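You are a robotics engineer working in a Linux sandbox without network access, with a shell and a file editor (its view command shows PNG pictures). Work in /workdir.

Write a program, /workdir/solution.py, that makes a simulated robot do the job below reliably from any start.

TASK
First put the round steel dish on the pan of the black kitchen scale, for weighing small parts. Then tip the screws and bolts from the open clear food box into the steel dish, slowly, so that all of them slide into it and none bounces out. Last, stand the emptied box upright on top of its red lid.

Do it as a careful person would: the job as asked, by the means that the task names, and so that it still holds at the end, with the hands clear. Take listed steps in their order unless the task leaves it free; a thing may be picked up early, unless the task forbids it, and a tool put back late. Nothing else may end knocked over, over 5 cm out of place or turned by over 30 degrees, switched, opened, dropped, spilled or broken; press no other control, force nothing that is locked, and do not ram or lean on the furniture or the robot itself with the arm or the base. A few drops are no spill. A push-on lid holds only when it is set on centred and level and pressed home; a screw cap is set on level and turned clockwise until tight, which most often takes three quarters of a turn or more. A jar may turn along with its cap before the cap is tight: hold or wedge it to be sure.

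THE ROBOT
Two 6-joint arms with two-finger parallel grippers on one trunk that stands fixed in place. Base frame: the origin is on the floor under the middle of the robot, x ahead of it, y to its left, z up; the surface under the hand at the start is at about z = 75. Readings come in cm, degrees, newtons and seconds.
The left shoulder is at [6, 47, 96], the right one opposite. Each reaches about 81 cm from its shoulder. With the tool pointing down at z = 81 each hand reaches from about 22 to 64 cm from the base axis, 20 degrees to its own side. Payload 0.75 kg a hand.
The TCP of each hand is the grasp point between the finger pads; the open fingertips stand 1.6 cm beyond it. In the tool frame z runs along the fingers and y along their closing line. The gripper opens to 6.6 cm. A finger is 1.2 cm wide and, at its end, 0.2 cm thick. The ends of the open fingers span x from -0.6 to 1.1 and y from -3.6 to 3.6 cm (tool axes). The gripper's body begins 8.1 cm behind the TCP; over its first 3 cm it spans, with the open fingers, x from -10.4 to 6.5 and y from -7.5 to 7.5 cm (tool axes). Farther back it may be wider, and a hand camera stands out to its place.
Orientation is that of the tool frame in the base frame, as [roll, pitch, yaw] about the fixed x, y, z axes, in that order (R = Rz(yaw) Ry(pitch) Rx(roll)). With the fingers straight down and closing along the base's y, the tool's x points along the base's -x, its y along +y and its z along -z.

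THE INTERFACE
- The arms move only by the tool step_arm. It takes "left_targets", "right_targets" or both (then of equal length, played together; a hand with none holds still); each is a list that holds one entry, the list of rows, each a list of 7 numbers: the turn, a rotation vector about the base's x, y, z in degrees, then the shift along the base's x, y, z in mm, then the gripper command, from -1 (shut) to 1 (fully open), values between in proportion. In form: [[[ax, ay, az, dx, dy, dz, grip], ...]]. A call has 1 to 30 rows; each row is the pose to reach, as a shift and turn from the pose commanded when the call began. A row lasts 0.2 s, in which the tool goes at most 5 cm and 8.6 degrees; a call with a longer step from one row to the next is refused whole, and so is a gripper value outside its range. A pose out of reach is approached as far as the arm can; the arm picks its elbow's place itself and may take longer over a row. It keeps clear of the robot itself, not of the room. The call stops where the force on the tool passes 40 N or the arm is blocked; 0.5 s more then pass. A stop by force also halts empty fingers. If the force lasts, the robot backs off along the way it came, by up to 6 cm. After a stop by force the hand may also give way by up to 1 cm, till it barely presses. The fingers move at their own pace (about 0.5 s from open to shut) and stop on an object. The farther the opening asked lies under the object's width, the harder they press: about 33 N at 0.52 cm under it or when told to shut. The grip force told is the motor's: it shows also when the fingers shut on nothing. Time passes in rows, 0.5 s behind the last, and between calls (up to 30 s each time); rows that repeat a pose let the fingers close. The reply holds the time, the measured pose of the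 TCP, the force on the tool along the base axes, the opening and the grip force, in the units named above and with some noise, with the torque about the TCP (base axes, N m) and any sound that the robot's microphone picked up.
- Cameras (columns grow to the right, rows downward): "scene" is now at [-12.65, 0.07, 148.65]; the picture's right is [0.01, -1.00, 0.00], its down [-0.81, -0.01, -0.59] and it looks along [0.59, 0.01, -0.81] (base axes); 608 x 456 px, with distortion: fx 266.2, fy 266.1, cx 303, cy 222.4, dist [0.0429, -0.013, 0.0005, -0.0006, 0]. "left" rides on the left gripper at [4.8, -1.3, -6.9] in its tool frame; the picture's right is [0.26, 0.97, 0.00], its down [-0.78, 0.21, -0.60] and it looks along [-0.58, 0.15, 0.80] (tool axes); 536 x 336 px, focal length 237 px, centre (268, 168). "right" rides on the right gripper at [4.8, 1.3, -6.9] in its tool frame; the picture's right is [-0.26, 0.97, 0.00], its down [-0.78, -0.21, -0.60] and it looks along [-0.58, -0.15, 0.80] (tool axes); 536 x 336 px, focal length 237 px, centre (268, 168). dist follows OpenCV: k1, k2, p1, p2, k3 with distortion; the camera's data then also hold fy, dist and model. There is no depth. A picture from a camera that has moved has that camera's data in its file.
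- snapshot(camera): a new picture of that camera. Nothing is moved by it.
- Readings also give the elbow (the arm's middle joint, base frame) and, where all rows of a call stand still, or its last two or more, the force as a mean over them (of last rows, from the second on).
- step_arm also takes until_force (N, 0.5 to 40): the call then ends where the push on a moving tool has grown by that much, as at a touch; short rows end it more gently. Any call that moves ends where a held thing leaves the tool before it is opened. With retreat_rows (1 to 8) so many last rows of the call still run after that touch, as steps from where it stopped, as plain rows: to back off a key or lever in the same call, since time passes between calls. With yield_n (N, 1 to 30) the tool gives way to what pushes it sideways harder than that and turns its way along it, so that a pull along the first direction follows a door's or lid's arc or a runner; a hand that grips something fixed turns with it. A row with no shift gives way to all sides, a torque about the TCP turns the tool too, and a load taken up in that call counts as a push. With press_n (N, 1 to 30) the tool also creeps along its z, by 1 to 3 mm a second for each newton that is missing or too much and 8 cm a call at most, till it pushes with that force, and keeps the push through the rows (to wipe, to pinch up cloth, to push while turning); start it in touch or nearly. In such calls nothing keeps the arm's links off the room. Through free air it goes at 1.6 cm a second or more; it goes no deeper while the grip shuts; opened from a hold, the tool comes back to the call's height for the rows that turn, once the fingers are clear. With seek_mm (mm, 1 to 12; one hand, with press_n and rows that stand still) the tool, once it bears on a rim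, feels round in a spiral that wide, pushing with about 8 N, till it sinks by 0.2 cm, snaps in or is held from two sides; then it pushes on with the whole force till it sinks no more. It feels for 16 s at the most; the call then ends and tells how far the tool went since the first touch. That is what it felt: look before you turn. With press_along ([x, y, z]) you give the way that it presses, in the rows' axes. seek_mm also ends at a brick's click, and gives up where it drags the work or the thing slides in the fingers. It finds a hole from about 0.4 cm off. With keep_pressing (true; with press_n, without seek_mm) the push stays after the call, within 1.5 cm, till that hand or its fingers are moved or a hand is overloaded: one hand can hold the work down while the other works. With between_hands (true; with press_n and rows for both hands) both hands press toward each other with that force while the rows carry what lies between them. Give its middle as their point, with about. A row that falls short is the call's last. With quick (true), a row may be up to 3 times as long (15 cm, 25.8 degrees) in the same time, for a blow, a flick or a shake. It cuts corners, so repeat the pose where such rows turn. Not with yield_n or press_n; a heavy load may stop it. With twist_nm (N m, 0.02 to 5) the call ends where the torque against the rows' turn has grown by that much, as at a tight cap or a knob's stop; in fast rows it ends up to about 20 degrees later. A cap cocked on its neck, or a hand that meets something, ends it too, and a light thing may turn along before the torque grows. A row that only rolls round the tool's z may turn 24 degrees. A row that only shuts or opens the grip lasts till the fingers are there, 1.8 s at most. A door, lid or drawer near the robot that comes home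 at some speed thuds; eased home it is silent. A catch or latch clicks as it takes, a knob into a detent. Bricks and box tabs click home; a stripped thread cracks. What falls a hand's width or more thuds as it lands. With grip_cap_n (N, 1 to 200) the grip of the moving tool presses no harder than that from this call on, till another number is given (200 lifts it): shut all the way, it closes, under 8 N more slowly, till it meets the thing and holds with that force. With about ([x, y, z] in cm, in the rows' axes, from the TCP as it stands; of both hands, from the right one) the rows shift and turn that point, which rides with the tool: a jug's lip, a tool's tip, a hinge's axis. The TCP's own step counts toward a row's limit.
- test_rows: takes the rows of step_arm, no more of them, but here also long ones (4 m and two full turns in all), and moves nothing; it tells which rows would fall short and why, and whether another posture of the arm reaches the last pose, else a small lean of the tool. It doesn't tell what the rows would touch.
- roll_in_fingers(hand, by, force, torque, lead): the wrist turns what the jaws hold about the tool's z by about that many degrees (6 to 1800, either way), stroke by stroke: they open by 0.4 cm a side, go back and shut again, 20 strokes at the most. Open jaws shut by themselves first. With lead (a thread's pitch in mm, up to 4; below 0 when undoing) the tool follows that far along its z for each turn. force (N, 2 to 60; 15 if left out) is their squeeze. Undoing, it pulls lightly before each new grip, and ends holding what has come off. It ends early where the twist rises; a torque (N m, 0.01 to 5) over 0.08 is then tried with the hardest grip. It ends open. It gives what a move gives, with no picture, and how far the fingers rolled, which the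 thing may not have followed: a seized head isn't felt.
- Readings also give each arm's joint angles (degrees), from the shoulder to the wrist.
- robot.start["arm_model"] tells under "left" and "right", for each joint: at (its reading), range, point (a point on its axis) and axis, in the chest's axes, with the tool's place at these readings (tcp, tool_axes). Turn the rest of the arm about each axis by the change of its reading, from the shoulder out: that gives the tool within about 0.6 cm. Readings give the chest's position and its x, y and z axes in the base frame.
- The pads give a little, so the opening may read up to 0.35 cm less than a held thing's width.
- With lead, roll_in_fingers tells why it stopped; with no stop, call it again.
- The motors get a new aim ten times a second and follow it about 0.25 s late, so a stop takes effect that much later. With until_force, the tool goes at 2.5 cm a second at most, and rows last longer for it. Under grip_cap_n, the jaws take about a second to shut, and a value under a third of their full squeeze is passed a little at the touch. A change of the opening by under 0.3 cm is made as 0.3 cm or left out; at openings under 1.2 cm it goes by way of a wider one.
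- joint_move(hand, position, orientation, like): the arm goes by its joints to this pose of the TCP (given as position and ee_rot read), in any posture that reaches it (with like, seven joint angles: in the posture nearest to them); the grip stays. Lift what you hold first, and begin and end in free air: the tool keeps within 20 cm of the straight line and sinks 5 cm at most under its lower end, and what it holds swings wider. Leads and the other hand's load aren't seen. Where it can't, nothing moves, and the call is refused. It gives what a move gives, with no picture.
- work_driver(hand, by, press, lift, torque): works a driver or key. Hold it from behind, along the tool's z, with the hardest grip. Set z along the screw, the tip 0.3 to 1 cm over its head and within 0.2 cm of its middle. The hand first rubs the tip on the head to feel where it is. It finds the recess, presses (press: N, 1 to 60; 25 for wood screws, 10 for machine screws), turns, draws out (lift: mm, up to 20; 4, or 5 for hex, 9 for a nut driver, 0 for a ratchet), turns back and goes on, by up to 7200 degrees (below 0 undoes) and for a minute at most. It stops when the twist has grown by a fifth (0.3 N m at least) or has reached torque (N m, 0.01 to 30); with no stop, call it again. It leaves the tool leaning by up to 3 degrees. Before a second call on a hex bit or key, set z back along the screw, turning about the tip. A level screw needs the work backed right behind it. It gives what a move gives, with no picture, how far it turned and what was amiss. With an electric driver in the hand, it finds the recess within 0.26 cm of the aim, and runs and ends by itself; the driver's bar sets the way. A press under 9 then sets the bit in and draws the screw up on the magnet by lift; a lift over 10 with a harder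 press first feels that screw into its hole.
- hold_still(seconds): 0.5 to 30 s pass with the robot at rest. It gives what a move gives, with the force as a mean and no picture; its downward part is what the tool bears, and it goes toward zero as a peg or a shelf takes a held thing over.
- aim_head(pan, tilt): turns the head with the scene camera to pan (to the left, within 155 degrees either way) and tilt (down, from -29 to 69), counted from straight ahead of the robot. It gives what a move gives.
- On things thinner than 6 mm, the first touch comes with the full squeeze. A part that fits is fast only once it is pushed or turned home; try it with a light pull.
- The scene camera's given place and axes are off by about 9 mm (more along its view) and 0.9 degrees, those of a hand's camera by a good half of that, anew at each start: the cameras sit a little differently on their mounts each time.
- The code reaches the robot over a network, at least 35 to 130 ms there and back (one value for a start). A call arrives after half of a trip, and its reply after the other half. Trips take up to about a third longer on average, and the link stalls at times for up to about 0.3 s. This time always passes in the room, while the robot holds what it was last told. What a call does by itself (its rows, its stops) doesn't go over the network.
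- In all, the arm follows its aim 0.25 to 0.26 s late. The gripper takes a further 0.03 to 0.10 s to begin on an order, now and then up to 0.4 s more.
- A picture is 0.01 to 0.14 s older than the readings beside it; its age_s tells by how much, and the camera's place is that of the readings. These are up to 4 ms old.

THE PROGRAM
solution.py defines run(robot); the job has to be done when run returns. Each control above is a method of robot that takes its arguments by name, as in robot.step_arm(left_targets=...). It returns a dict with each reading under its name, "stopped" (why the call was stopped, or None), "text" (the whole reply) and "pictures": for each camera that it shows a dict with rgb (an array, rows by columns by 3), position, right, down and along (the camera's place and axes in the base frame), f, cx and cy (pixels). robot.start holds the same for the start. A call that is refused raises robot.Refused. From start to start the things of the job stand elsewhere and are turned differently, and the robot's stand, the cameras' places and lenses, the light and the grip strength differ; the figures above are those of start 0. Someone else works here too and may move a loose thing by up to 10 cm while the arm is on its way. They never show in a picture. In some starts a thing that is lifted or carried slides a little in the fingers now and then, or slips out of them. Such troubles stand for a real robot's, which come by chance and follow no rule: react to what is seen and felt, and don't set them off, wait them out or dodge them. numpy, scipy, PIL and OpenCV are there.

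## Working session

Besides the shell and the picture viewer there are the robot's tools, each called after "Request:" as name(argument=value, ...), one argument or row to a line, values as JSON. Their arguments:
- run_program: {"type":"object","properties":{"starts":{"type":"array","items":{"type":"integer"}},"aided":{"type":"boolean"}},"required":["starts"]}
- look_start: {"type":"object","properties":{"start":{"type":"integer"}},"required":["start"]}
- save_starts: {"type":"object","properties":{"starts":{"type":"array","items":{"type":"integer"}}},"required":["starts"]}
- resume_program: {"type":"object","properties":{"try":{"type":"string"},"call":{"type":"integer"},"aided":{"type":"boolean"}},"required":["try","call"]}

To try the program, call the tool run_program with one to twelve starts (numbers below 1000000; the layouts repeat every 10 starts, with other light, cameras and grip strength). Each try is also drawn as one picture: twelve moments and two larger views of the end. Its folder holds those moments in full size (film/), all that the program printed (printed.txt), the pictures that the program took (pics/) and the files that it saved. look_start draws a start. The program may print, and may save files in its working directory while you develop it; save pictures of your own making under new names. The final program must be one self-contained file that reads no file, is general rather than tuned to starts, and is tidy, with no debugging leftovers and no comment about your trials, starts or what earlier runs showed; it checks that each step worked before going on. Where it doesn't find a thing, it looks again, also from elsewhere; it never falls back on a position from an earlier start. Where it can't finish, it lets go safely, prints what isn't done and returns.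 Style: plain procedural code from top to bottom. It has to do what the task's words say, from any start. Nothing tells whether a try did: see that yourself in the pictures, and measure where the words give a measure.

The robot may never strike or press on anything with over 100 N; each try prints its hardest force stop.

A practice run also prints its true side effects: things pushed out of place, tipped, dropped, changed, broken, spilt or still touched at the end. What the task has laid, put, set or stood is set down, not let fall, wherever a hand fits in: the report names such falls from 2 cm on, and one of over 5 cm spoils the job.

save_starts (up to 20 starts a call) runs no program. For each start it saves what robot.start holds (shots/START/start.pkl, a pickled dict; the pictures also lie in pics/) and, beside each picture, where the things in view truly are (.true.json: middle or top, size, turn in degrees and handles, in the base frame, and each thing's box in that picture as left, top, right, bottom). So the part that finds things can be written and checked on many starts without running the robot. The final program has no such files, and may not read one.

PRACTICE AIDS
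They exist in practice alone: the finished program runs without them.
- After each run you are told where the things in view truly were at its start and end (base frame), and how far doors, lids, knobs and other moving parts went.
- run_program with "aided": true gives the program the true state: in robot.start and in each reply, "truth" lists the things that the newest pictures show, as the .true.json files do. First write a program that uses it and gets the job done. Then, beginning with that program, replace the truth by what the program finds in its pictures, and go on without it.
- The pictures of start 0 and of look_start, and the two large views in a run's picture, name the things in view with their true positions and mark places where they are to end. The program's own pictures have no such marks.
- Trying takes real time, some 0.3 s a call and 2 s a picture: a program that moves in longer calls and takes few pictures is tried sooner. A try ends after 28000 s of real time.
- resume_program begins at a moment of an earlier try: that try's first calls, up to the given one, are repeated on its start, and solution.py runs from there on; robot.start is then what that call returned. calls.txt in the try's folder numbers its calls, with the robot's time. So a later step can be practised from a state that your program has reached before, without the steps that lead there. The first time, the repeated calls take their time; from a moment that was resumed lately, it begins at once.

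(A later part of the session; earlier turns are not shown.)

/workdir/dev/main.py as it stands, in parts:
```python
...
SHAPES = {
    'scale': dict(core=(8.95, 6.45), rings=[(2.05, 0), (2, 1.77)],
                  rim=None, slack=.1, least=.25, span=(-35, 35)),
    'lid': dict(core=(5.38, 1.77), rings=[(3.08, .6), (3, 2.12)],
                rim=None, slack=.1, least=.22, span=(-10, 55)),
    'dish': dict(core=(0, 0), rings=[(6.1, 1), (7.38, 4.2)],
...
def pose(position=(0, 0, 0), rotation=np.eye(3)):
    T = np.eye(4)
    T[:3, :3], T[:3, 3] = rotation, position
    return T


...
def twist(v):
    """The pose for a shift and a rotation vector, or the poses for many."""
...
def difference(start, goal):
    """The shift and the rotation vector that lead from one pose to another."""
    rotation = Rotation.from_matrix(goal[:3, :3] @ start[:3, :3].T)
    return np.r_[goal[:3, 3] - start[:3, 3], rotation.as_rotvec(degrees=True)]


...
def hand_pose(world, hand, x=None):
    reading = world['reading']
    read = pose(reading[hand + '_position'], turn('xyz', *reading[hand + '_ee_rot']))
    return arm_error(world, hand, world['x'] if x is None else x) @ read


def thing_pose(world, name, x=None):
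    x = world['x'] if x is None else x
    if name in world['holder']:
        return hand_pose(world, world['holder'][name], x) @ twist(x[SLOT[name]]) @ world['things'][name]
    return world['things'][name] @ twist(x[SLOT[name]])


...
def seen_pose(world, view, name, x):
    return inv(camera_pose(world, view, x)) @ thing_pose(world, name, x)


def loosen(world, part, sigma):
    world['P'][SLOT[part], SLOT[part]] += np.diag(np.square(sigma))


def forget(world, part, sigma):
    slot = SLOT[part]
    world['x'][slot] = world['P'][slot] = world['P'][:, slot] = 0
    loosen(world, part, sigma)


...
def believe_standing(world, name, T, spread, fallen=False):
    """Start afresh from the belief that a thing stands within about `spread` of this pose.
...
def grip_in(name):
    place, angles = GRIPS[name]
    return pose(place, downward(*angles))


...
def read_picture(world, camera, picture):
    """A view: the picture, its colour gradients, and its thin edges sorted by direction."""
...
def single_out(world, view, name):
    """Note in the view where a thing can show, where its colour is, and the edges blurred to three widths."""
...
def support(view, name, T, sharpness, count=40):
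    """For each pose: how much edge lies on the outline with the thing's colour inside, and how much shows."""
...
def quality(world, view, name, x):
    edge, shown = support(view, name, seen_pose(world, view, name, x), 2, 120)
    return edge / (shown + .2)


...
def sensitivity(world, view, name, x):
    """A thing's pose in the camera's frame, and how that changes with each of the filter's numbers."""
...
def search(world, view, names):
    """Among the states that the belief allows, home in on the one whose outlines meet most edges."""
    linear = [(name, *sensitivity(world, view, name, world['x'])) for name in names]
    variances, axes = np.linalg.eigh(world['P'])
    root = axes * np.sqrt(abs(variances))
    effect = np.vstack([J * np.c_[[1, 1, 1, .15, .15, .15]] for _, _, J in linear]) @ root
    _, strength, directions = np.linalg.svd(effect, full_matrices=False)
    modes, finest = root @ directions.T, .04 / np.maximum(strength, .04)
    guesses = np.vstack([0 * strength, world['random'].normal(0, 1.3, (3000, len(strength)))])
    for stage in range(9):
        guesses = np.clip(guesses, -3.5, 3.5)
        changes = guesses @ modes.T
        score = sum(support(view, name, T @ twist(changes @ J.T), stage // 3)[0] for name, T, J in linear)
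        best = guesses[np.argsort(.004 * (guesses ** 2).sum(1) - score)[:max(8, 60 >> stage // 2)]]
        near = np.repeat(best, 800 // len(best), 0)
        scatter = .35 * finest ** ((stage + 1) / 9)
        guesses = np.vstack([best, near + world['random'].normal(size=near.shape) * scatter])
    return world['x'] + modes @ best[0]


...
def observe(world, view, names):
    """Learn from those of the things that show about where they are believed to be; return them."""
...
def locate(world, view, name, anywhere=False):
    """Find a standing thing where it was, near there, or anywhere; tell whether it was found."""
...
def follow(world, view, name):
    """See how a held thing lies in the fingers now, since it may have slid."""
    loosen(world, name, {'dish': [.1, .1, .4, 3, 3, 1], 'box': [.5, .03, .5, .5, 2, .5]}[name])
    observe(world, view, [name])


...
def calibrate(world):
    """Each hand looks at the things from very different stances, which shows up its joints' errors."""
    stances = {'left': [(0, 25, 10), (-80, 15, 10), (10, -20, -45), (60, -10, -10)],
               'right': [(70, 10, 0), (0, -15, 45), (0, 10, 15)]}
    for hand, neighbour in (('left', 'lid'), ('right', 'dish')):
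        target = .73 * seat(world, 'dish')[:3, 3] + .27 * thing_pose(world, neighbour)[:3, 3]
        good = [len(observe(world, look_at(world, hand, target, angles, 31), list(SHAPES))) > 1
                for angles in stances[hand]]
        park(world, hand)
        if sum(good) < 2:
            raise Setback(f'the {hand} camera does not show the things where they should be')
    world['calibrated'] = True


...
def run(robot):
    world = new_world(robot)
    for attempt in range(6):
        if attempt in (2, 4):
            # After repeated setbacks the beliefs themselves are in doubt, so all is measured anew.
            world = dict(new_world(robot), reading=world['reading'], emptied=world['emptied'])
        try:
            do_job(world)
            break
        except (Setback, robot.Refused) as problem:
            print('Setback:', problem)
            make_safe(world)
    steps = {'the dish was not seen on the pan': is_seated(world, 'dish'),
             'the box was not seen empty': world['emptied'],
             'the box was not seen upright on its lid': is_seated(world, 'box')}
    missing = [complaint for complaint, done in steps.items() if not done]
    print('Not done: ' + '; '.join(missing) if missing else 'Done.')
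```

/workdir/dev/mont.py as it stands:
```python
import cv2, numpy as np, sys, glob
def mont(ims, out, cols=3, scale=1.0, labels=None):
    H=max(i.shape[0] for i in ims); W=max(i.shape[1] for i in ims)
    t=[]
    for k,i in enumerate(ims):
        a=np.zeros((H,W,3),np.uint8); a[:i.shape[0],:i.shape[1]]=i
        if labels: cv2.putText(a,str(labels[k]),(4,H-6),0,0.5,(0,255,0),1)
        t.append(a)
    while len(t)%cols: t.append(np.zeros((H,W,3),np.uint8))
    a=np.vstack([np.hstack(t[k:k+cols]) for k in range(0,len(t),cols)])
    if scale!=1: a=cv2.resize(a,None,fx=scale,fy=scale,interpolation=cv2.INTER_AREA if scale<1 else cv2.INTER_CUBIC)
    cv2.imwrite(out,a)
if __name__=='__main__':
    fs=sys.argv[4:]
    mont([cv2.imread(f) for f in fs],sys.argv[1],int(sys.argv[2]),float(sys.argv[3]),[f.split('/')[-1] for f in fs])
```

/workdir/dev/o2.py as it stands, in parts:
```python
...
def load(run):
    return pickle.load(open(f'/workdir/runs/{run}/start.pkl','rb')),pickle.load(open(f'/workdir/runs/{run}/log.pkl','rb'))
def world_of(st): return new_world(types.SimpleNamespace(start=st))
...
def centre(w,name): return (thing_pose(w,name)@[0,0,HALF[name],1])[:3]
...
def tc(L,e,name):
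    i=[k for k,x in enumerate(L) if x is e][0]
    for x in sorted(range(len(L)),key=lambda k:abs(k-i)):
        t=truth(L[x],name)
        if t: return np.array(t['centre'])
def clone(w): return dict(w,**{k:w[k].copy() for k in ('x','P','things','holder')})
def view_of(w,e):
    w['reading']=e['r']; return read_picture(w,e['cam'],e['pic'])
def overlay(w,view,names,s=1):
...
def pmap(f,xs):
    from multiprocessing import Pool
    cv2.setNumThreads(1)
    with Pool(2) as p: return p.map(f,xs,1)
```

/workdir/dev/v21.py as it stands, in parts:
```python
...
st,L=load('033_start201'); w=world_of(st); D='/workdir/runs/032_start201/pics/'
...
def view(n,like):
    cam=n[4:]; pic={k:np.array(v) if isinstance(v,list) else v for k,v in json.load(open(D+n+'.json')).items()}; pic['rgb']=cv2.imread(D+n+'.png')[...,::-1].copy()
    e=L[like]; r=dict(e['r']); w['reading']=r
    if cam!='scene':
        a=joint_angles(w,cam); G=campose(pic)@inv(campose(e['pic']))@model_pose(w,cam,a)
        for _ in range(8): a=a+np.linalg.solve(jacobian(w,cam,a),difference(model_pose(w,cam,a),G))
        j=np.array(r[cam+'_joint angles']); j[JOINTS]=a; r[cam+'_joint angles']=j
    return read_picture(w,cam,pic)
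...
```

View /workdir/m.png

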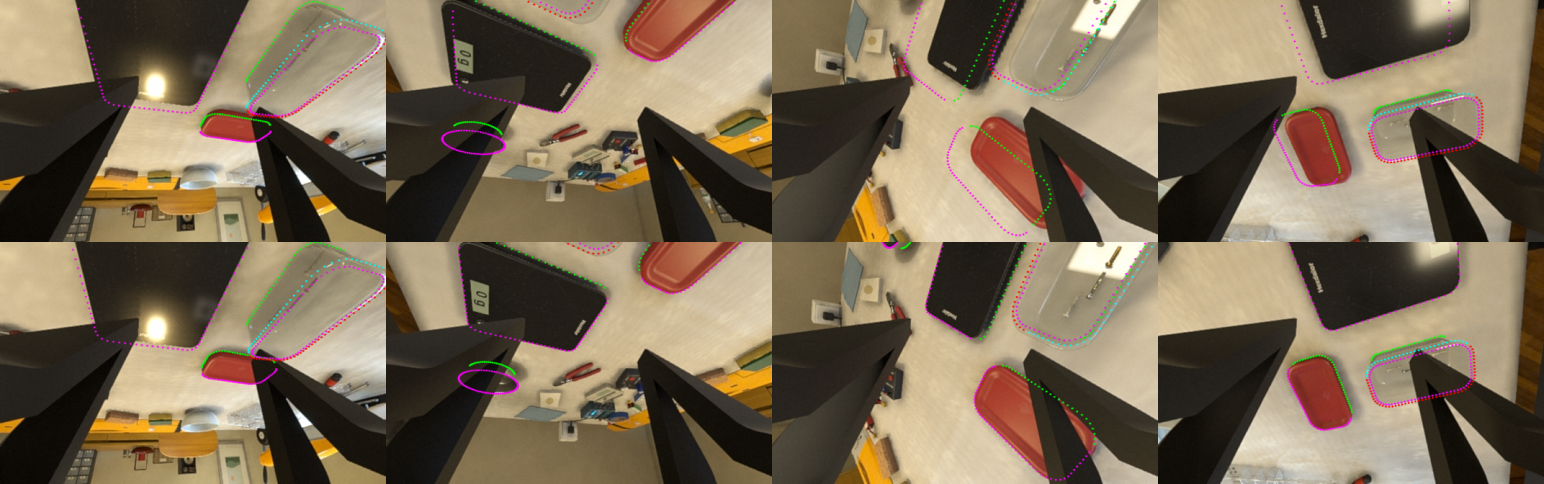

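```bash
cd /workdir; export OMP_NUM_THREADS=1; cat > dev/v23.py <<'E'
exec(open('/workdir/dev/v21.py').read().split('import main as M')[0])
T=[]
for src in('032','033'):
    w.update(world_of(st))
    v=view('010_scene',0) if src=='032' else view_of(w,L[0])
    [locate(w,v,n,True) for n in SHAPES]
    print([ (n,(centre(w,n)-tc(L,L[0],n)).round(1)) for n in SHAPES])
    print(np.sqrt(np.diag(w['P']))[24:].round(2))
    T.append(overlay(w,v,list(SHAPES),4)[230*4:335*4,200*4:440*4])
    T.append(cv2.resize(v['rgb'][230:335,200:440,::-1],None,fx=4,fy=4,interpolation=cv2.INTER_CUBIC))
cv2.imwrite('/workdir/m.png',np.vstack([np.hstack(T[:2]),np.hstack(T[2:])]))
E
python3 dev/v23.py
```

```text
[('scale', array([ 2.2, -0.4, -0. ])), ('lid', array([ 1.7, -0.3,  0.2])), ('dish', array([ 1.6, -0.8,  0. ])), ('box', array([-1. , -0.7,  0.1]))]
[0.5  0.46 0.67 0.42 0.64 0.6  0.95 1.02 0.01 0.1  0.1  0.93 1.21 1.11 0.28 1.24 1.84 2.19 0.99 0.97 0.01 0.1  0.1  0.   0.94 0.97 0.01 0.1  0.1  1.16 0.1  0.1  0.29 0.05 0.05 0.05]
[('scale', array([ 2.4, -0.4, -0. ])), ('lid', array([ 2. , -0.3,  0.2])), ('dish', array([ 1.8, -0.7,  0. ])), ('box', array([ 1.6, -0.5,  0.1]))]
[0.5  0.46 0.66 0.41 0.63 0.59 0.93 1.01 0.01 0.1  0.1  0.93 1.21 1.1  0.28 1.24 1.84 2.18 0.98 0.97 0.01 0.1  0.1  0.   0.95 0.99 0.01 0.1  0.1  1.13 0.1  0.1  0.29 0.05 0.05 0.05]
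```

View /workdir/m.png

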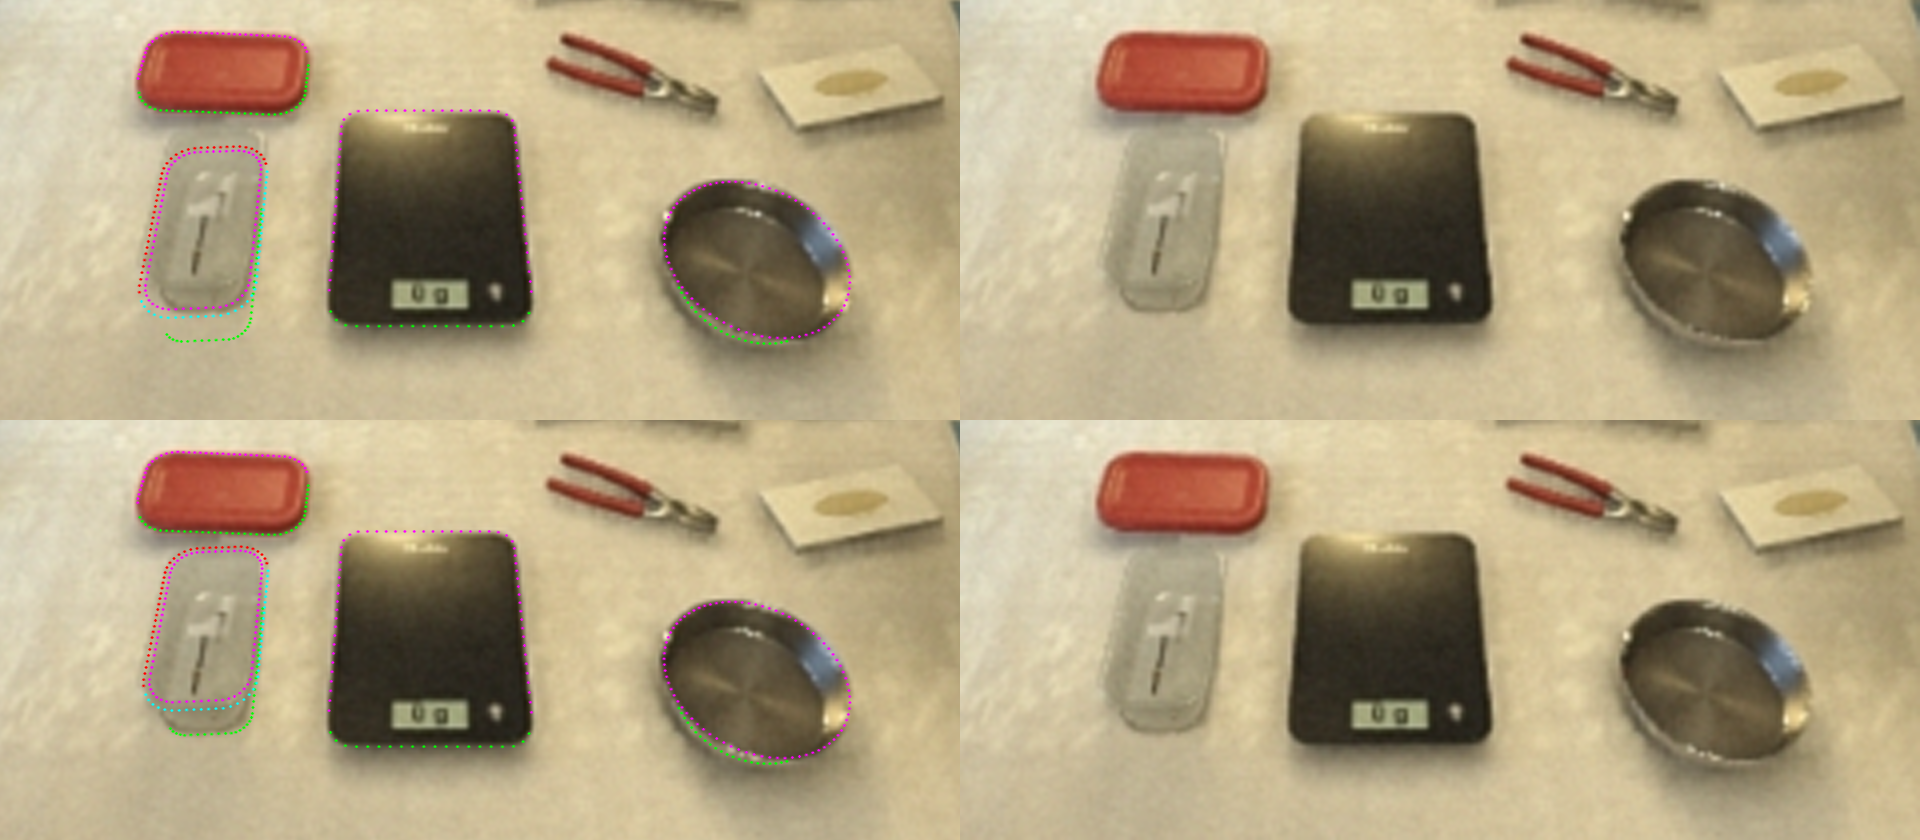

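```bash
cd /workdir; export OMP_NUM_THREADS=1; cat > dev/v24.py <<'E'
import sys,glob; sys.path.insert(0,'/workdir/dev')
from o2 import *
import main as M
runs=[f.split('/')[-2] for f in sorted(glob.glob('/workdir/runs/*/log.pkl'))]
runs=[r for r in runs if r[:3] in('013','015','016','017','018','033','035')]
VAR=['now','nobox','loose','each']
def one(run):
    st,L=load(run)
    if not L[0]['tag'].startswith('survey'): return None
    C=[e for e in L[1:12] if e['tag'].startswith('calibrate')][:7]
    if len(C)<7: return None
    w0=world_of(st); v=view_of(w0,L[0])
    if not all([locate(w0,v,n,True) for n in SHAPES]): return None
    V=[view_of(clone(w0),e) for e in C]
    res={}
    for var in VAR:
        for inj in(0,-2.6):
            if var=='nobox' and inj: res[var,inj]=res[var,0]; continue
            w=clone(w0); w['random']=np.random.default_rng(1)
            w['things']['box']=pose((inj,0,0))@w['things']['box']
            if var=='loose': loosen(w,'box',[2,.5,0,0,0,1])
            good=[]
            for e,v in zip(C,V):
                w['reading']=e['r']; forget(w,'shake',[.08,.08,.15,.15,.15,.15])
                if var=='each': loosen(w,'box',[2,.5,0,0,0,1])
                good.append(observe(w,v,[n for n in SHAPES if n!='box' or var!='nobox']))
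            # how well the calibrated left hand's camera places the box at the closest look, and the right one the dish
            out=[norm((centre(w,n)-tc(L,C[-1],n))[:2]) for n in('scale','lid')]
            for name,cam in(('box','left'),('dish','right')):
                E=[e for e in L if e['cam']==cam and 'close_in' in e['tag']][:2]
                u=clone(w); er=np.nan
                if name=='box': believe_standing(u,'box',pose(tc(L,E[0],'box')),1)
                else: believe_standing(u,'dish',pose(tc(L,E[0],'dish')),1)
                for e in E: locate(u,view_of(u,e),name)
                er=norm((centre(u,name)-tc(L,E[-1],name))[:2]); out.append(er)
            res[var,inj]=(out,[sum(n in g for n in('scale','lid','dish')) for g in good],w['x'][:12].copy())
    return run,res
R=[r for r in pmap(one,runs) if r]
pickle.dump(R,open('/workdir/dev/v24.pkl','wb'))
print(len(R))
for k in R[0][1]:
    o=np.array([r[k][0] for _,r in R]); g=np.array([r[k][1] for _,r in R])
    print(k,'mean',o.mean(0),'max',o.max(0),'>1:',(o>1).sum(0),'seen',g.mean(0))
E
time python3 dev/v24.py
```

```text
Still running in the background as job /tmp/bash_jobs.1000/6cff7953e73f (pid 8922).
```

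```bash
cd /tmp/bash_jobs.1000/6cff7953e73f; cat stdout; tail -20 stderr
```

```text
The above exception was the direct cause of the following exception:

Traceback (most recent call last):
  File "/workdir/dev/v24.py", line 38, in <module>
    R=[r for r in pmap(one,runs) if r]
                  ~~~~^^^^^^^^^^
  File "/workdir/dev/o2.py", line 45, in pmap
    with Pool(2) as p: return p.map(f,xs,1)
                              ~~~~~^^^^^^^^
IndexError: list index out of range

real	22m47.279s
user	43m34.770s
sys	0m31.884s
```

```bash
cd /workdir; export OMP_NUM_THREADS=1; python3 - <<'E'
s=open('dev/v24.py').read()
s=s.replace("    if len(C)<7: return None\n","    if len(C)<7 or any(sum(e['cam']==c and 'close_in' in e['tag'] for e in L)<2 for c in SIDE): return None\n")
s=s.replace("R=[r for r in pmap(one,runs) if r]","""def safe(run):
    try: r=one(run)
    except Exception as e: print(run,'failed',e,flush=True); return None
    if r: pickle.dump(r,open(f'/tmp/v24_{run}.pkl','wb'))
    return r
R=[r for r in pmap(safe,runs) if r]""")
open('dev/v24.py','w').write(s)
E
time python3 dev/v24.py
```

```text
Still running in the background as job /tmp/bash_jobs.1000/af6d2fbd1654 (pid 9334).
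```

```bash
cd /tmp/bash_jobs.1000/af6d2fbd1654; cat stdout; tail -5 stderr
```

```text
39
('now', 0) mean [0.43 0.38 0.4  0.43] max [0.75 0.85 1.04 1.17] >1: [0 0 1 1] seen [1.59 2.9  2.64 1.97 2.13 2.21 2.23]
('now', -2.6) mean [0.88 0.95 0.7  0.59] max [4.04 5.39 3.59 1.98] >1: [11 10  7  4] seen [1.56 2.72 2.38 1.77 2.15 2.08 2.18]
('nobox', 0) mean [0.51 0.53 0.44 0.45] max [1.23 1.67 0.97 1.13] >1: [2 2 0 1] seen [1.74 2.97 2.67 2.   2.23 2.23 2.23]
('nobox', -2.6) mean [0.51 0.53 0.44 0.45] max [1.23 1.67 0.97 1.13] >1: [2 2 0 1] seen [1.74 2.97 2.67 2.   2.23 2.23 2.23]
('loose', 0) mean [0.46 0.43 0.42 0.46] max [1.29 1.57 0.85 1.15] >1: [1 1 0 1] seen [1.49 2.87 2.67 2.   2.15 2.26 2.23]
('loose', -2.6) mean [0.47 0.44 0.39 0.43] max [1.18 1.67 0.77 1.13] >1: [1 2 0 1] seen [1.49 2.9  2.64 2.   2.18 2.15 2.23]
('each', 0) mean [0.51 0.5  0.42 0.45] max [1.58 1.87 1.   1.12] >1: [2 2 0 2] seen [1.49 2.95 2.64 2.   2.15 2.26 2.23]
('each', -2.6) mean [0.48 0.49 0.44 0.48] max [1.91 2.38 1.09 1.12] >1: [3 4 2 3] seen [1.49 2.9  2.64 1.97 2.18 2.18 2.23]

real	19m33.051s
user	37m27.043s
sys	0m27.381s
```

```bash
cd /workdir; export OMP_NUM_THREADS=1; python3 - <<'E'
import pickle,numpy as np
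np.set_printoptions(precision=1,suppress=True,linewidth=220)
R=pickle.load(open('dev/v24.pkl','rb'))
for run,r in R:
    if max(max(r[k][0]) for k in r if k!=('now',-2.6) and k[0]!='each')>.85:
        print(run)
        for k in [('now',0),('nobox',0),('loose',0),('loose',-2.6)]: print('  ',k,np.array(r[k][0]),r[k][1],r[k][2][:6])
E
```

```text
013_start33
   ('now', 0) [0.2 0.1 0.1 0.6] [2, 3, 2, 2, 2, 2, 2] [-0.8 -0.4  0.1  2.1 -0.4  1.8]
   ('nobox', 0) [1.2 1.5 0.6 0.7] [2, 3, 2, 2, 2, 2, 2] [-1.7  0.9 -1.7  2.1  0.1  0.3]
   ('loose', 0) [1.3 1.6 0.9 0.7] [2, 3, 2, 2, 2, 2, 2] [-1.5  0.6 -1.7  1.9  0.1  0.5]
   ('loose', -2.6) [0.2 0.1 0.2 0.7] [1, 3, 2, 2, 2, 2, 2] [-0.7 -0.1 -0.1  2.1 -0.3  2.1]
013_start36
   ('now', 0) [0.5 0.4 0.7 0.5] [1, 3, 2, 2, 2, 2, 2] [ 0.8  0.4 -0.9 -2.6 -0.7 -1.2]
   ('nobox', 0) [0.9 0.9 0.4 0.5] [1, 3, 2, 2, 2, 2, 2] [ 0.4  0.8 -0.7 -2.6 -0.5 -1.5]
   ('loose', 0) [0.3 0.2 0.5 0.4] [1, 3, 2, 2, 2, 2, 2] [ 0.9 -0.  -0.2 -2.5 -0.9 -1.3]
   ('loose', -2.6) [1.  1.  0.2 0.4] [1, 3, 2, 2, 2, 2, 2] [ 0.3  1.  -0.8 -2.2 -0.9 -1.8]
013_start37
   ('now', 0) [0.6 0.6 0.4 1.2] [2, 3, 3, 2, 2, 3, 2] [ 1.2  0.1 -0.3 -2.   0.7  0.8]
   ('nobox', 0) [0.6 0.6 0.4 1.1] [2, 3, 3, 2, 2, 3, 2] [ 1.1 -0.1 -0.1 -1.9  0.6  0.9]
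   ('loose', 0) [0.6 0.6 0.4 1.2] [2, 3, 3, 2, 2, 3, 2] [ 1.2 -0.2 -0.1 -1.9  0.5  0.7]
   ('loose', -2.6) [0.6 0.6 0.4 1.1] [2, 3, 3, 2, 2, 3, 2] [ 1.1 -0.1 -0.1 -1.9  0.6  0.7]
015_start40
   ('now', 0) [0.6 0.5 0.6 0.7] [1, 3, 3, 2, 2, 2, 3] [ 0.5 -0.1 -0.4 -2.7  0.4 -1.2]
   ('nobox', 0) [1.  0.9 0.8 0.9] [1, 3, 3, 2, 2, 2, 3] [ 0.1  0.2 -0.7 -2.7  0.6 -1.3]
   ('loose', 0) [0.8 0.7 0.6 0.6] [1, 3, 3, 2, 1, 2, 3] [ 0.3  0.2 -0.5 -2.7  0.4 -1.2]
   ('loose', -2.6) [0.8 0.7 0.7 0.7] [1, 3, 3, 2, 1, 2, 3] [ 0.3 -0.1 -0.4 -2.7  0.3 -1.1]
016_start53
   ('now', 0) [0.2 0.7 0.6 0.4] [1, 3, 2, 1, 2, 2, 2] [ 0.2 -0.2  0.5  2.  -0.8  1.8]
   ('nobox', 0) [1.2 1.7 0.7 0.6] [1, 3, 0, 2, 2, 2, 2] [ 0.1  0.6 -1.   0.5 -0.7  2.3]
   ('loose', 0) [0.3 0.1 0.3 0.5] [1, 3, 2, 2, 2, 2, 2] [-0.7 -0.4  0.1  2.1 -0.3  1.9]
   ('loose', -2.6) [0.2 0.2 0.2 0.6] [1, 3, 2, 2, 2, 2, 2] [-0.6 -0.2  0.   2.1 -0.3  2. ]
016_start55
   ('now', 0) [0.3 0.3 1.  0.4] [1, 3, 3, 2, 3, 2, 2] [-0.2  0.2 -0.7 -0.3  0.6  4. ]
   ('nobox', 0) [0.4 0.4 1.  0.3] [2, 3, 3, 2, 2, 3, 2] [-0.3  0.  -0.3 -0.3  0.4  3.9]
   ('loose', 0) [0.8 1.  0.8 0.7] [1, 3, 3, 2, 3, 3, 2] [-0.6  0.7 -1.2 -0.4  0.5  3.2]
   ('loose', -2.6) [1.2 1.7 0.8 0.9] [1, 3, 3, 2, 3, 3, 2] [-0.6  0.1 -1.  -0.5  0.1  2.4]
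018_start76
   ('now', 0) [0.6 0.9 1.  0.6] [2, 2, 3, 2, 2, 2, 2] [ 1.2  0.9 -1.7 -2.7 -0.2 -1.1]
   ('nobox', 0) [0.4 0.3 0.6 0.5] [2, 2, 2, 2, 2, 2, 2] [ 0.8 -0.1  0.  -2.4 -0.9 -0.8]
   ('loose', 0) [0.6 0.6 0.8 0.4] [1, 2, 2, 2, 2, 2, 2] [ 0.8 -0.2 -0.  -2.6 -0.9 -1.1]
   ('loose', -2.6) [0.5 0.5 0.7 0.4] [1, 2, 2, 2, 2, 2, 2] [ 0.8  0.  -0.3 -2.6 -0.8 -1.1]
018_start78
   ('now', 0) [0.4 0.5 0.5 0.4] [2, 3, 2, 2, 2, 2, 2] [-0.  -0.  -0.2  0.8 -0.8  1.7]
   ('nobox', 0) [0.5 0.4 0.5 0.4] [2, 3, 2, 2, 2, 2, 2] [-0.3 -0.2  0.1  0.8 -0.9  1.9]
   ('loose', 0) [0.4 0.5 0.5 0.5] [2, 3, 2, 2, 2, 2, 2] [-0.1 -0.1 -0.1  0.8 -0.9  1.8]
   ('loose', -2.6) [1.  0.9 0.7 0.1] [2, 3, 2, 2, 2, 0, 2] [-0.9  0.2 -0.1  0.8 -0.6  1.3]
```

```bash
cd /workdir; export OMP_NUM_THREADS=1; python3 - <<'E'
s=open('dev/v24.py').read()
s=s.replace("VAR=['now','nobox','loose','each']","VAR=['0123','1230','3210','1032','3102']")
s=s.replace("if var=='loose': loosen(w,'box',[2,.5,0,0,0,1])","loosen(w,'box',[1.5,.3,0,0,0,0]); w['random']=np.random.default_rng(2+int(inj!=0))")
s=s.replace("for e,v in zip(C,V):","for e,v in [(C[int(i)],V[int(i)]) for i in var+'456']:")
s=s.replace('v24','v25')
open('dev/v25.py','w').write(s)
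E
time python3 dev/v25.py
```

```text
Still running in the background as job /tmp/bash_jobs.1000/af19a025c59a (pid 9588).
```

```bash
cd /tmp/bash_jobs.1000/af19a025c59a; cat stdout; tail -5 stderr; cd /workdir; python3 - <<'E'
import pickle,numpy as np
np.set_printoptions(precision=1,suppress=True,linewidth=220)
R=pickle.load(open('dev/v25.pkl','rb'))
for run,r in R:
    if max(max(r[k][0]) for k in r)>1.15:
        print(run,' '.join('%s:%.1f'%(k[0],max(r[k][0])) for k in r))
E
```

```text
39
('0123', 0) mean [0.45 0.42 0.42 0.46] max [1.84 1.84 1.48 1.22] >1: [2 2 2 1] seen [1.69 2.95 2.69 2.   2.23 2.15 2.18]
('0123', -2.6) mean [0.48 0.44 0.45 0.47] max [2.46 2.65 2.   1.22] >1: [1 2 1 2] seen [1.72 2.9  2.62 1.95 2.23 2.21 2.23]
('1230', 0) mean [0.61 0.66 0.47 0.56] max [1.38 1.53 1.22 1.28] >1: [6 9 1 3] seen [2.59 2.49 2.   2.   2.18 2.18 2.23]
('1230', -2.6) mean [0.7  0.72 0.54 0.58] max [2.9  3.28 1.38 1.24] >1: [ 9 10  3  5] seen [2.54 2.46 2.   2.03 2.21 2.15 2.18]
('3210', 0) mean [0.4  0.37 0.38 0.43] max [0.9  1.12 1.68 1.09] >1: [0 1 1 1] seen [1.97 2.62 2.95 2.   2.18 2.21 2.23]
('3210', -2.6) mean [0.48 0.43 0.39 0.47] max [1.89 2.78 1.51 1.32] >1: [2 3 1 2] seen [1.9  2.62 2.97 2.05 2.21 2.23 2.18]
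('1032', 0) mean [0.53 0.58 0.45 0.48] max [1.94 2.46 1.41 1.2 ] >1: [3 3 3 2] seen [2.59 2.05 2.   2.67 2.23 2.23 2.23]
('1032', -2.6) mean [0.64 0.67 0.52 0.57] max [1.61 2.1  1.54 1.33] >1: [6 6 4 4] seen [2.54 2.05 2.   2.67 2.21 2.23 2.23]
('3102', 0) mean [0.44 0.4  0.41 0.44] max [0.88 1.21 1.76 1.04] >1: [0 2 1 1] seen [1.97 2.82 2.   2.62 2.18 2.15 2.23]
('3102', -2.6) mean [0.47 0.42 0.34 0.48] max [1.76 2.07 0.83 1.23] >1: [3 3 0 2] seen [1.9  2.92 2.08 2.67 2.18 2.26 2.23]

real	30m12.107s
user	57m28.762s
sys	0m34.621s
013_start33 0123:0.7 0123:0.8 1230:1.4 1230:2.1 3210:0.7 3210:0.7 1032:1.1 1032:2.1 3102:0.7 3102:0.7
013_start36 0123:0.3 0123:0.4 1230:1.4 1230:0.4 3210:0.4 3210:0.5 1032:1.6 1032:0.3 3102:0.4 3102:1.1
013_start37 0123:0.9 0123:1.0 1230:1.2 1230:1.1 3210:1.1 3210:0.9 1032:1.2 1032:1.1 3102:1.0 3102:0.9
015_start40 0123:0.8 0123:0.8 1230:0.8 1230:0.7 3210:0.7 3210:1.2 1032:0.7 1032:0.7 3102:0.8 3102:2.1
015_start41 0123:0.5 0123:0.6 1230:1.3 1230:0.6 3210:1.7 3210:0.4 1032:0.5 1032:0.6 3102:1.8 3102:0.5
015_start43 0123:0.4 0123:0.5 1230:1.4 1230:0.4 3210:0.4 3210:1.2 1032:2.5 1032:0.4 3102:0.4 3102:1.2
015_start46 0123:0.4 0123:0.7 1230:0.5 1230:1.3 3210:0.4 3210:0.5 1032:0.5 1032:1.2 3102:0.6 3102:0.4
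016_start53 0123:0.3 0123:2.7 1230:0.4 1230:1.8 3210:0.6 3210:0.5 1032:0.6 1032:2.0 3102:0.3 3102:0.5
016_start55 0123:0.5 0123:1.0 1230:1.4 1230:0.3 3210:0.4 3210:0.9 1032:0.9 1032:0.3 3102:0.5 3102:0.4
016_start59 0123:0.4 0123:0.4 1230:0.5 1230:3.3 3210:0.5 3210:0.4 1032:0.4 1032:2.0 3102:1.1 3102:0.4
017_start65 0123:0.5 0123:0.5 1230:1.5 1230:1.3 3210:0.5 3210:0.6 1032:0.9 1032:1.0 3102:0.5 3102:0.7
017_start66 0123:0.5 0123:0.7 1230:0.9 1230:1.4 3210:0.5 3210:0.6 1032:0.7 1032:1.1 3102:0.7 3102:0.6
018_start71 0123:1.5 0123:0.8 1230:0.5 1230:1.5 3210:0.6 3210:0.5 1032:0.7 1032:1.5 3102:0.7 3102:0.7
018_start72 0123:0.4 0123:0.3 1230:0.5 1230:1.2 3210:0.2 3210:0.3 1032:0.3 1032:0.9 3102:0.5 3102:0.4
018_start76 0123:0.6 0123:0.6 1230:0.8 1230:1.6 3210:0.9 3210:2.8 1032:0.6 1032:1.9 3102:0.9 3102:1.6
018_start77 0123:1.8 0123:0.4 1230:0.7 1230:0.6 3210:0.6 3210:0.3 1032:0.8 1032:0.8 3102:0.4 3102:0.5
033_start201 0123:0.5 0123:0.3 1230:1.2 1230:0.3 3210:0.4 3210:0.3 1032:0.8 1032:0.4 3102:0.3 3102:0.3
035_start1421 0123:0.5 0123:0.5 1230:1.0 1230:0.6 3210:0.6 3210:0.5 1032:1.4 1032:0.7 3102:0.7 3102:0.5
```

```bash
cd /workdir; export OMP_NUM_THREADS=1; cat > dev/v26.py <<'E'
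import sys,glob; sys.path.insert(0,'/workdir/dev')
from o2 import *
import main as M
def one(a):
    run,inj,seed=a
    st,L=load(run); C=[e for e in L[1:12] if e['tag'].startswith('calibrate')][:7]
    w=world_of(st); v=view_of(w,L[0]); [locate(w,v,n,True) for n in SHAPES]
    w['things']['box']=pose((inj,0,0))@w['things']['box']; loosen(w,'box',[1.5,.3,0,0,0,0]); w['random']=np.random.default_rng(seed)
    out=[run]; T=[]
    for e in C[:4]:
        v=view_of(w,e); u=clone(w); u['random']=np.random.default_rng(99)
        seen=observe(w,v,list(SHAPES))
        sc=lambda x:sum(support(v,n,seen_pose(u,v,n,x),2)[0] for n in SHAPES)
        S=[sc(search(u,v,list(SHAPES))) for _ in range(6)]
        out.append('   %s q %s err %s fit %.2f others %s'%([n[0] for n in seen],np.array([quality(w,v,n,w['x']) for n in SHAPES]),(centre(w,'scale')-tc(L,e,'scale'))[:2].round(1),sc(w['x']),np.array(S)))
        T.append(cv2.resize(overlay(w,v,list(SHAPES)),None,fx=.8,fy=.8,interpolation=cv2.INTER_AREA))
    return '\n'.join(out),np.hstack(T)
R=pmap(one,[('016_start53',-2.6,3),('018_start71',0,2),('018_start77',0,2)])
for t,_ in R: print(t)
cv2.imwrite('/workdir/m.png',np.vstack([i for _,i in R]))
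E
time python3 dev/v26.py
```

```text
016_start53
   ['l', 'b'] q [-0.01  0.42  0.    0.27] err [ 5.  -0.9] fit 0.76 others [1.06 0.87 0.58 0.78 0.73 1.05]
   ['s', 'd'] q [0.44 0.1  0.38 0.02] err [ 4.3 -0.3] fit 0.62 others [0.66 0.63 0.71 0.67 0.76 0.75]
   [] q [-0.   -0.    0.    0.01] err [ 4.3 -0.3] fit 0.02 others [0.14 0.17 0.16 0.05 0.05 0.15]
   ['b'] q [-0.01  0.02  0.    0.24] err [ 3.8 -0.1] fit 0.26 others [0.66 0.61 0.64 0.66 0.68 0.61]
018_start71
   ['s', 'l', 'b'] q [0.37 0.31 0.   0.31] err [ 2.7 -1.6] fit 1.11 others [1.22 1.11 0.85 0.99 1.04 1.12]
   ['s', 'l'] q [0.31 0.37 0.15 0.1 ] err [ 1.9 -1.2] fit 0.64 others [0.7  0.61 0.58 0.57 0.67 0.65]
   ['s', 'l', 'd', 'b'] q [0.38 0.29 0.28 0.25] err [ 1.2 -0.9] fit 1.01 others [0.94 0.98 0.89 0.97 1.   0.96]
   ['s', 'l', 'b'] q [0.29 0.61 0.   0.18] err [ 1.1 -1. ] fit 1.21 others [1.26 1.2  1.27 1.27 1.24 1.27]
018_start77
   ['s', 'l', 'b'] q [0.42 0.61 0.   0.23] err [2.9 0.4] fit 1.17 others [1.2  1.1  0.89 1.04 1.07 1.06]
   ['s', 'l', 'd'] q [0.5  0.57 0.45 0.03] err [2.2 0.8] fit 1.27 others [1.31 1.37 1.4  1.38 1.34 1.29]
   ['s', 'l', 'd', 'b'] q [0.53 0.56 0.5  0.32] err [1.3 0.9] fit 1.42 others [1.41 1.46 1.41 1.44 1.41 1.43]
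   ['s', 'l', 'b'] q [0.6  0.63 0.   0.31] err [1.4 1. ] fit 1.60 others [1.71 1.64 1.7  1.7  1.71 1.64]
real	0m40.928s
user	1m0.971s
sys	0m1.011s
```

View /workdir/m.png

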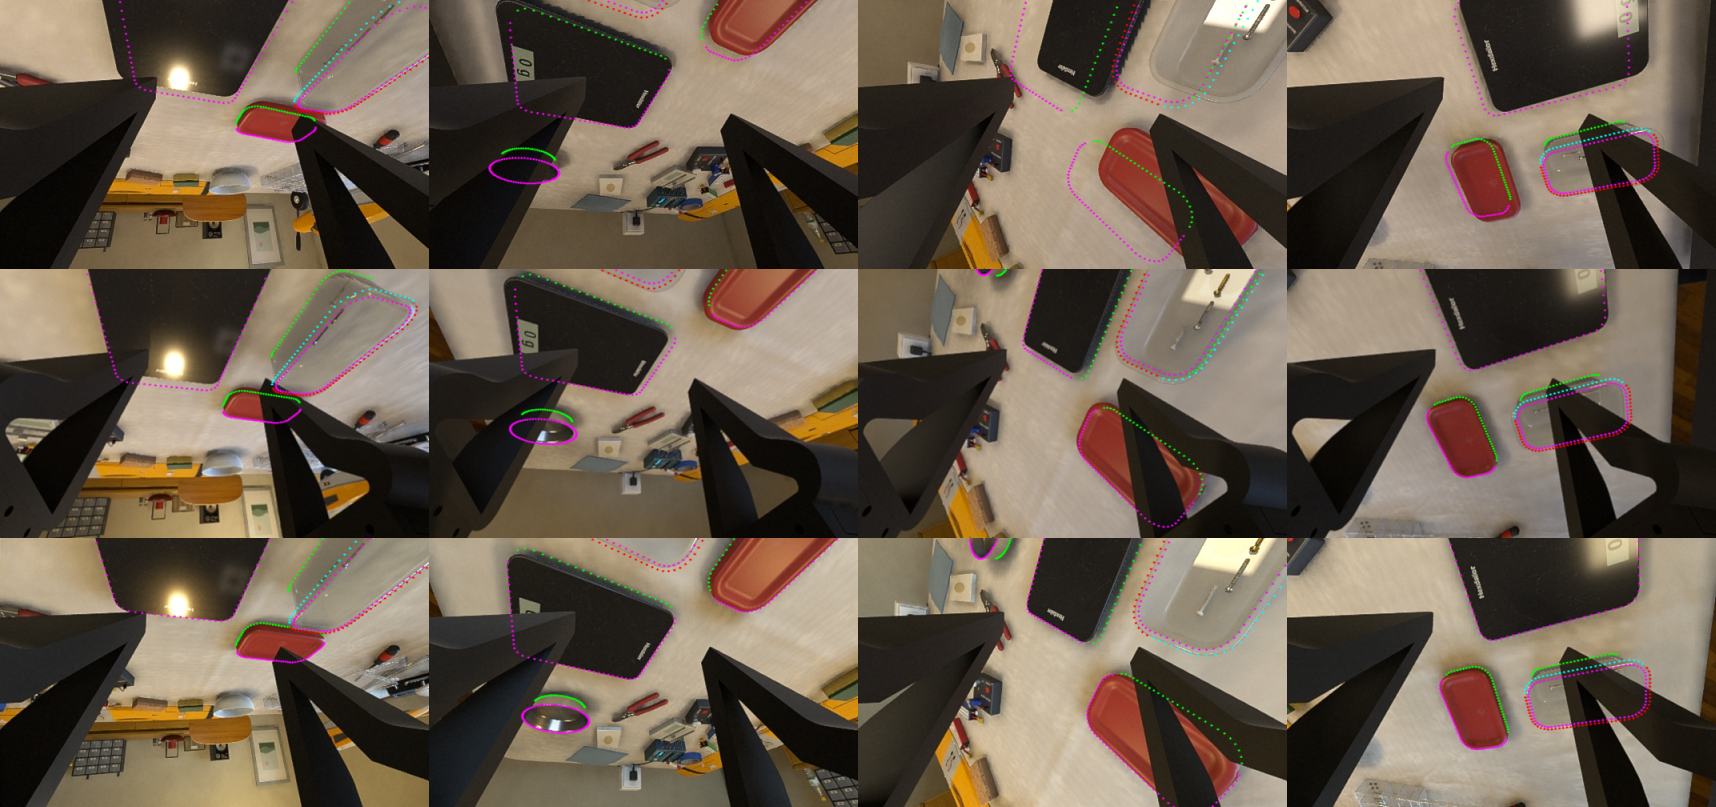

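```bash
cd /workdir; export OMP_NUM_THREADS=1; cat > dev/v27.py <<'E'
import sys,glob; sys.path.insert(0,'/workdir/dev')
from o2 import *
import main as M
runs=[r for r,_ in pickle.load(open('/workdir/dev/v25.pkl','rb'))][::2]+['016_start53','018_start77']
def mk(stages=9,de=0,first=3000,pop=800,keep=8,top=60,sc=.35):
  def search(world, view, names):
    linear = [(name, *sensitivity(world, view, name, world['x'])) for name in names]
    variances, axes = np.linalg.eigh(world['P'])
    root = axes * np.sqrt(abs(variances))
    effect = np.vstack([J * np.c_[[1, 1, 1, .15, .15, .15]] for _, _, J in linear]) @ root
    _, strength, directions = np.linalg.svd(effect, full_matrices=False)
    modes, finest = root @ directions.T, .04 / np.maximum(strength, .04)
    rnd=world['random']
    guesses = np.vstack([0 * strength, rnd.normal(0, 1.3, (first, len(strength)))])
    for stage in range(stages):
        guesses = np.clip(guesses, -3.5, 3.5)
        changes = guesses @ modes.T
        score = sum(support(view, name, T @ twist(changes @ J.T), 3*stage // stages)[0] for name, T, J in linear)
        best = guesses[np.argsort(.004 * (guesses ** 2).sum(1) - score)[:max(keep, top >> (9*stage//stages) // 2)]]
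        near = np.repeat(best, pop // len(best), 0)
        scatter = sc * finest ** ((stage + 1) / stages)
        guesses = np.vstack([best, near + rnd.normal(size=near.shape) * scatter + de*(rnd.permutation(near)-rnd.permutation(near))*rnd.random((len(near),1))])
    return world['x'] + modes @ best[0]
  return search
V={'now':mk(),'s18':mk(18),'de':mk(9,1),'s18de':mk(18,1),'s18de.5':mk(18,.5),'s18p400de':mk(18,.7,pop=400,top=40),'s27p400de':mk(27,.7,pop=400,top=40)}
def one(run):
    st,L=load(run); e=[e for e in L[1:12] if e['tag'].startswith('calibrate')][0]
    w=world_of(st); v=view_of(w,L[0]); [locate(w,v,n,True) for n in SHAPES]
    loosen(w,'box',[1.5,.3,0,0,0,0]); v=view_of(w,e)
    for n in SHAPES: single_out(w,v,n)
    res={}
    for k,f in V.items():
        S=[]; t=time.process_time()
        for seed in range(4):
            w['random']=np.random.default_rng(seed); x=f(w,v,list(SHAPES))
            S.append((sum(support(v,n,seen_pose(w,v,n,x),2,120)[0] for n in SHAPES),min(quality(w,v,n,x) for n in('scale','lid'))))
        res[k]=(S,(time.process_time()-t)/4)
    return res
R=pmap(one,runs)
best=np.array([max(s[0] for k in V for s in r[k][0]) for r in R])
for k in V:
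    S=np.array([r[k][0] for r in R]); rel=S[...,0]/best[:,None]
    print(k.ljust(10),'mean %.3f  <.8: %.2f  <.65: %.2f  both seen %.2f  time %.2f'%(rel.mean(),(rel<.8).mean(),(rel<.65).mean(),(S[...,1]>.25).mean(),np.mean([r[k][1] for r in R])))
E
time python3 dev/v27.py
```

```text
now        mean 0.843  <.8: 0.23  <.65: 0.00  both seen 0.56  time 0.52
s18        mean 0.920  <.8: 0.03  <.65: 0.00  both seen 0.82  time 0.90
de         mean 0.887  <.8: 0.10  <.65: 0.00  both seen 0.74  time 0.53
s18de      mean 0.937  <.8: 0.02  <.65: 0.00  both seen 0.81  time 0.90
s18de.5    mean 0.925  <.8: 0.03  <.65: 0.00  both seen 0.82  time 0.88
s18p400de  mean 0.912  <.8: 0.10  <.65: 0.00  both seen 0.76  time 0.56
s27p400de  mean 0.929  <.8: 0.05  <.65: 0.00  both seen 0.82  time 0.75
real	4m32.177s
user	8m53.560s
sys	0m3.661s
```

```bash
cd /workdir; export OMP_NUM_THREADS=1; python3 - <<'E'
s=open('dev/main.py').read()
def rep(a,b):
    global s
    assert s.count(a)==1,a
    s=s.replace(a,b)
rep("for stage in range(9):","for stage in range(18):")
rep("stage // 3)[0] for name","stage // 6)[0] for name")
rep("60 >> stage // 2)","60 >> stage // 4)")
rep("((stage + 1) / 9)","((stage + 1) / 18)")
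rep("""(0, 10, 15)]}
""","""(0, 10, 15)]}
    # From afar the rim of the clear box can be mistaken for its foot, which shifts it lengthwise.
    loosen(world, 'box', [1.5, .3, 0, 0, 0, 0])
""")
rep("if sum(good) < 2:","if good.count(False) > 1:")
rep("""        if attempt in (2, 4):
            # After repeated setbacks the beliefs themselves are in doubt, so all is measured anew.
""","""        if attempt in (2, 4) or not world['calibrated']:
            # A failed calibration or repeated setbacks put the beliefs in doubt, so all is measured anew.
""")
open('dev/main.py','w').write(s)
E
cat > dev/v28.py <<'E'
import sys,json; sys.path.insert(0,'/workdir/dev')
from o2 import *
st,L=load('035_start1421'); D='/workdir/runs/034_start1421/pics/'
def campose(p): return pose(p['position'],Rotation.from_matrix(np.transpose([p['right'],p['down'],p['along']])).as_matrix())
def view(w,n,e):
    cam=n[4:]; pic={k:np.array(v) if isinstance(v,list) else v for k,v in json.load(open(D+n+'.json')).items()}; pic['rgb']=cv2.imread(D+n+'.png')[...,::-1].copy()
    w['reading']=e['r']; print('cam diff',difference(campose(e['pic']),campose(pic)))
    return read_picture(w,cam,pic)
E=[e for e in L if e['tag'].startswith('pour')]
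T=[]
slid=lambda w:difference(np.eye(4),inv(hand_pose(w,'left'))@thing_pose(w,'box')@grip_in('box'))
for sig in([0]*6,[.7,0,.7,0,5,0]):
  for first,second in(('133_right','143_right'),('242_right','251_right')):
    w=world_of(st); w.update({k:v.copy() for k,v in E[0]['w'].items()})
    for n,e in((first,E[0]),(second,E[1])):
        v=view(w,n,e); loosen(w,'box',sig); follow(w,v,'box'); print(n,slid(w),round(quality(w,v,'box',w['x']),2))
        T.append(overlay(w,v,['box'],1.5)[200:504,250:700])
cv2.imwrite('/workdir/m.png',np.vstack([np.hstack(T[:4]),np.hstack(T[4:])]))
E
python3 dev/v28.py | grep -v 'cam diff'
```

```text
133_right [-1.63  0.02 -1.86 -0.21 -2.47  0.1 ] 0.33
143_right [-1.63  0.02 -1.86 -0.21 -2.47  0.1 ] 0.04
242_right [-0.21 -0.   -0.28 -0.47 -0.69  0.22] 0.42
251_right [ 0.22  0.   -0.47 -0.71  0.1   0.17] 0.29
133_right [-2.89  0.01 -1.53  0.18 -2.24  0.12] 0.35
143_right [-2.89  0.01 -1.53  0.18 -2.24  0.12] 0.01
242_right [-0.22 -0.   -0.29 -0.47 -0.71  0.22] 0.42
251_right [ 0.28  0.   -0.52 -0.6   0.38  0.27] 0.31
```

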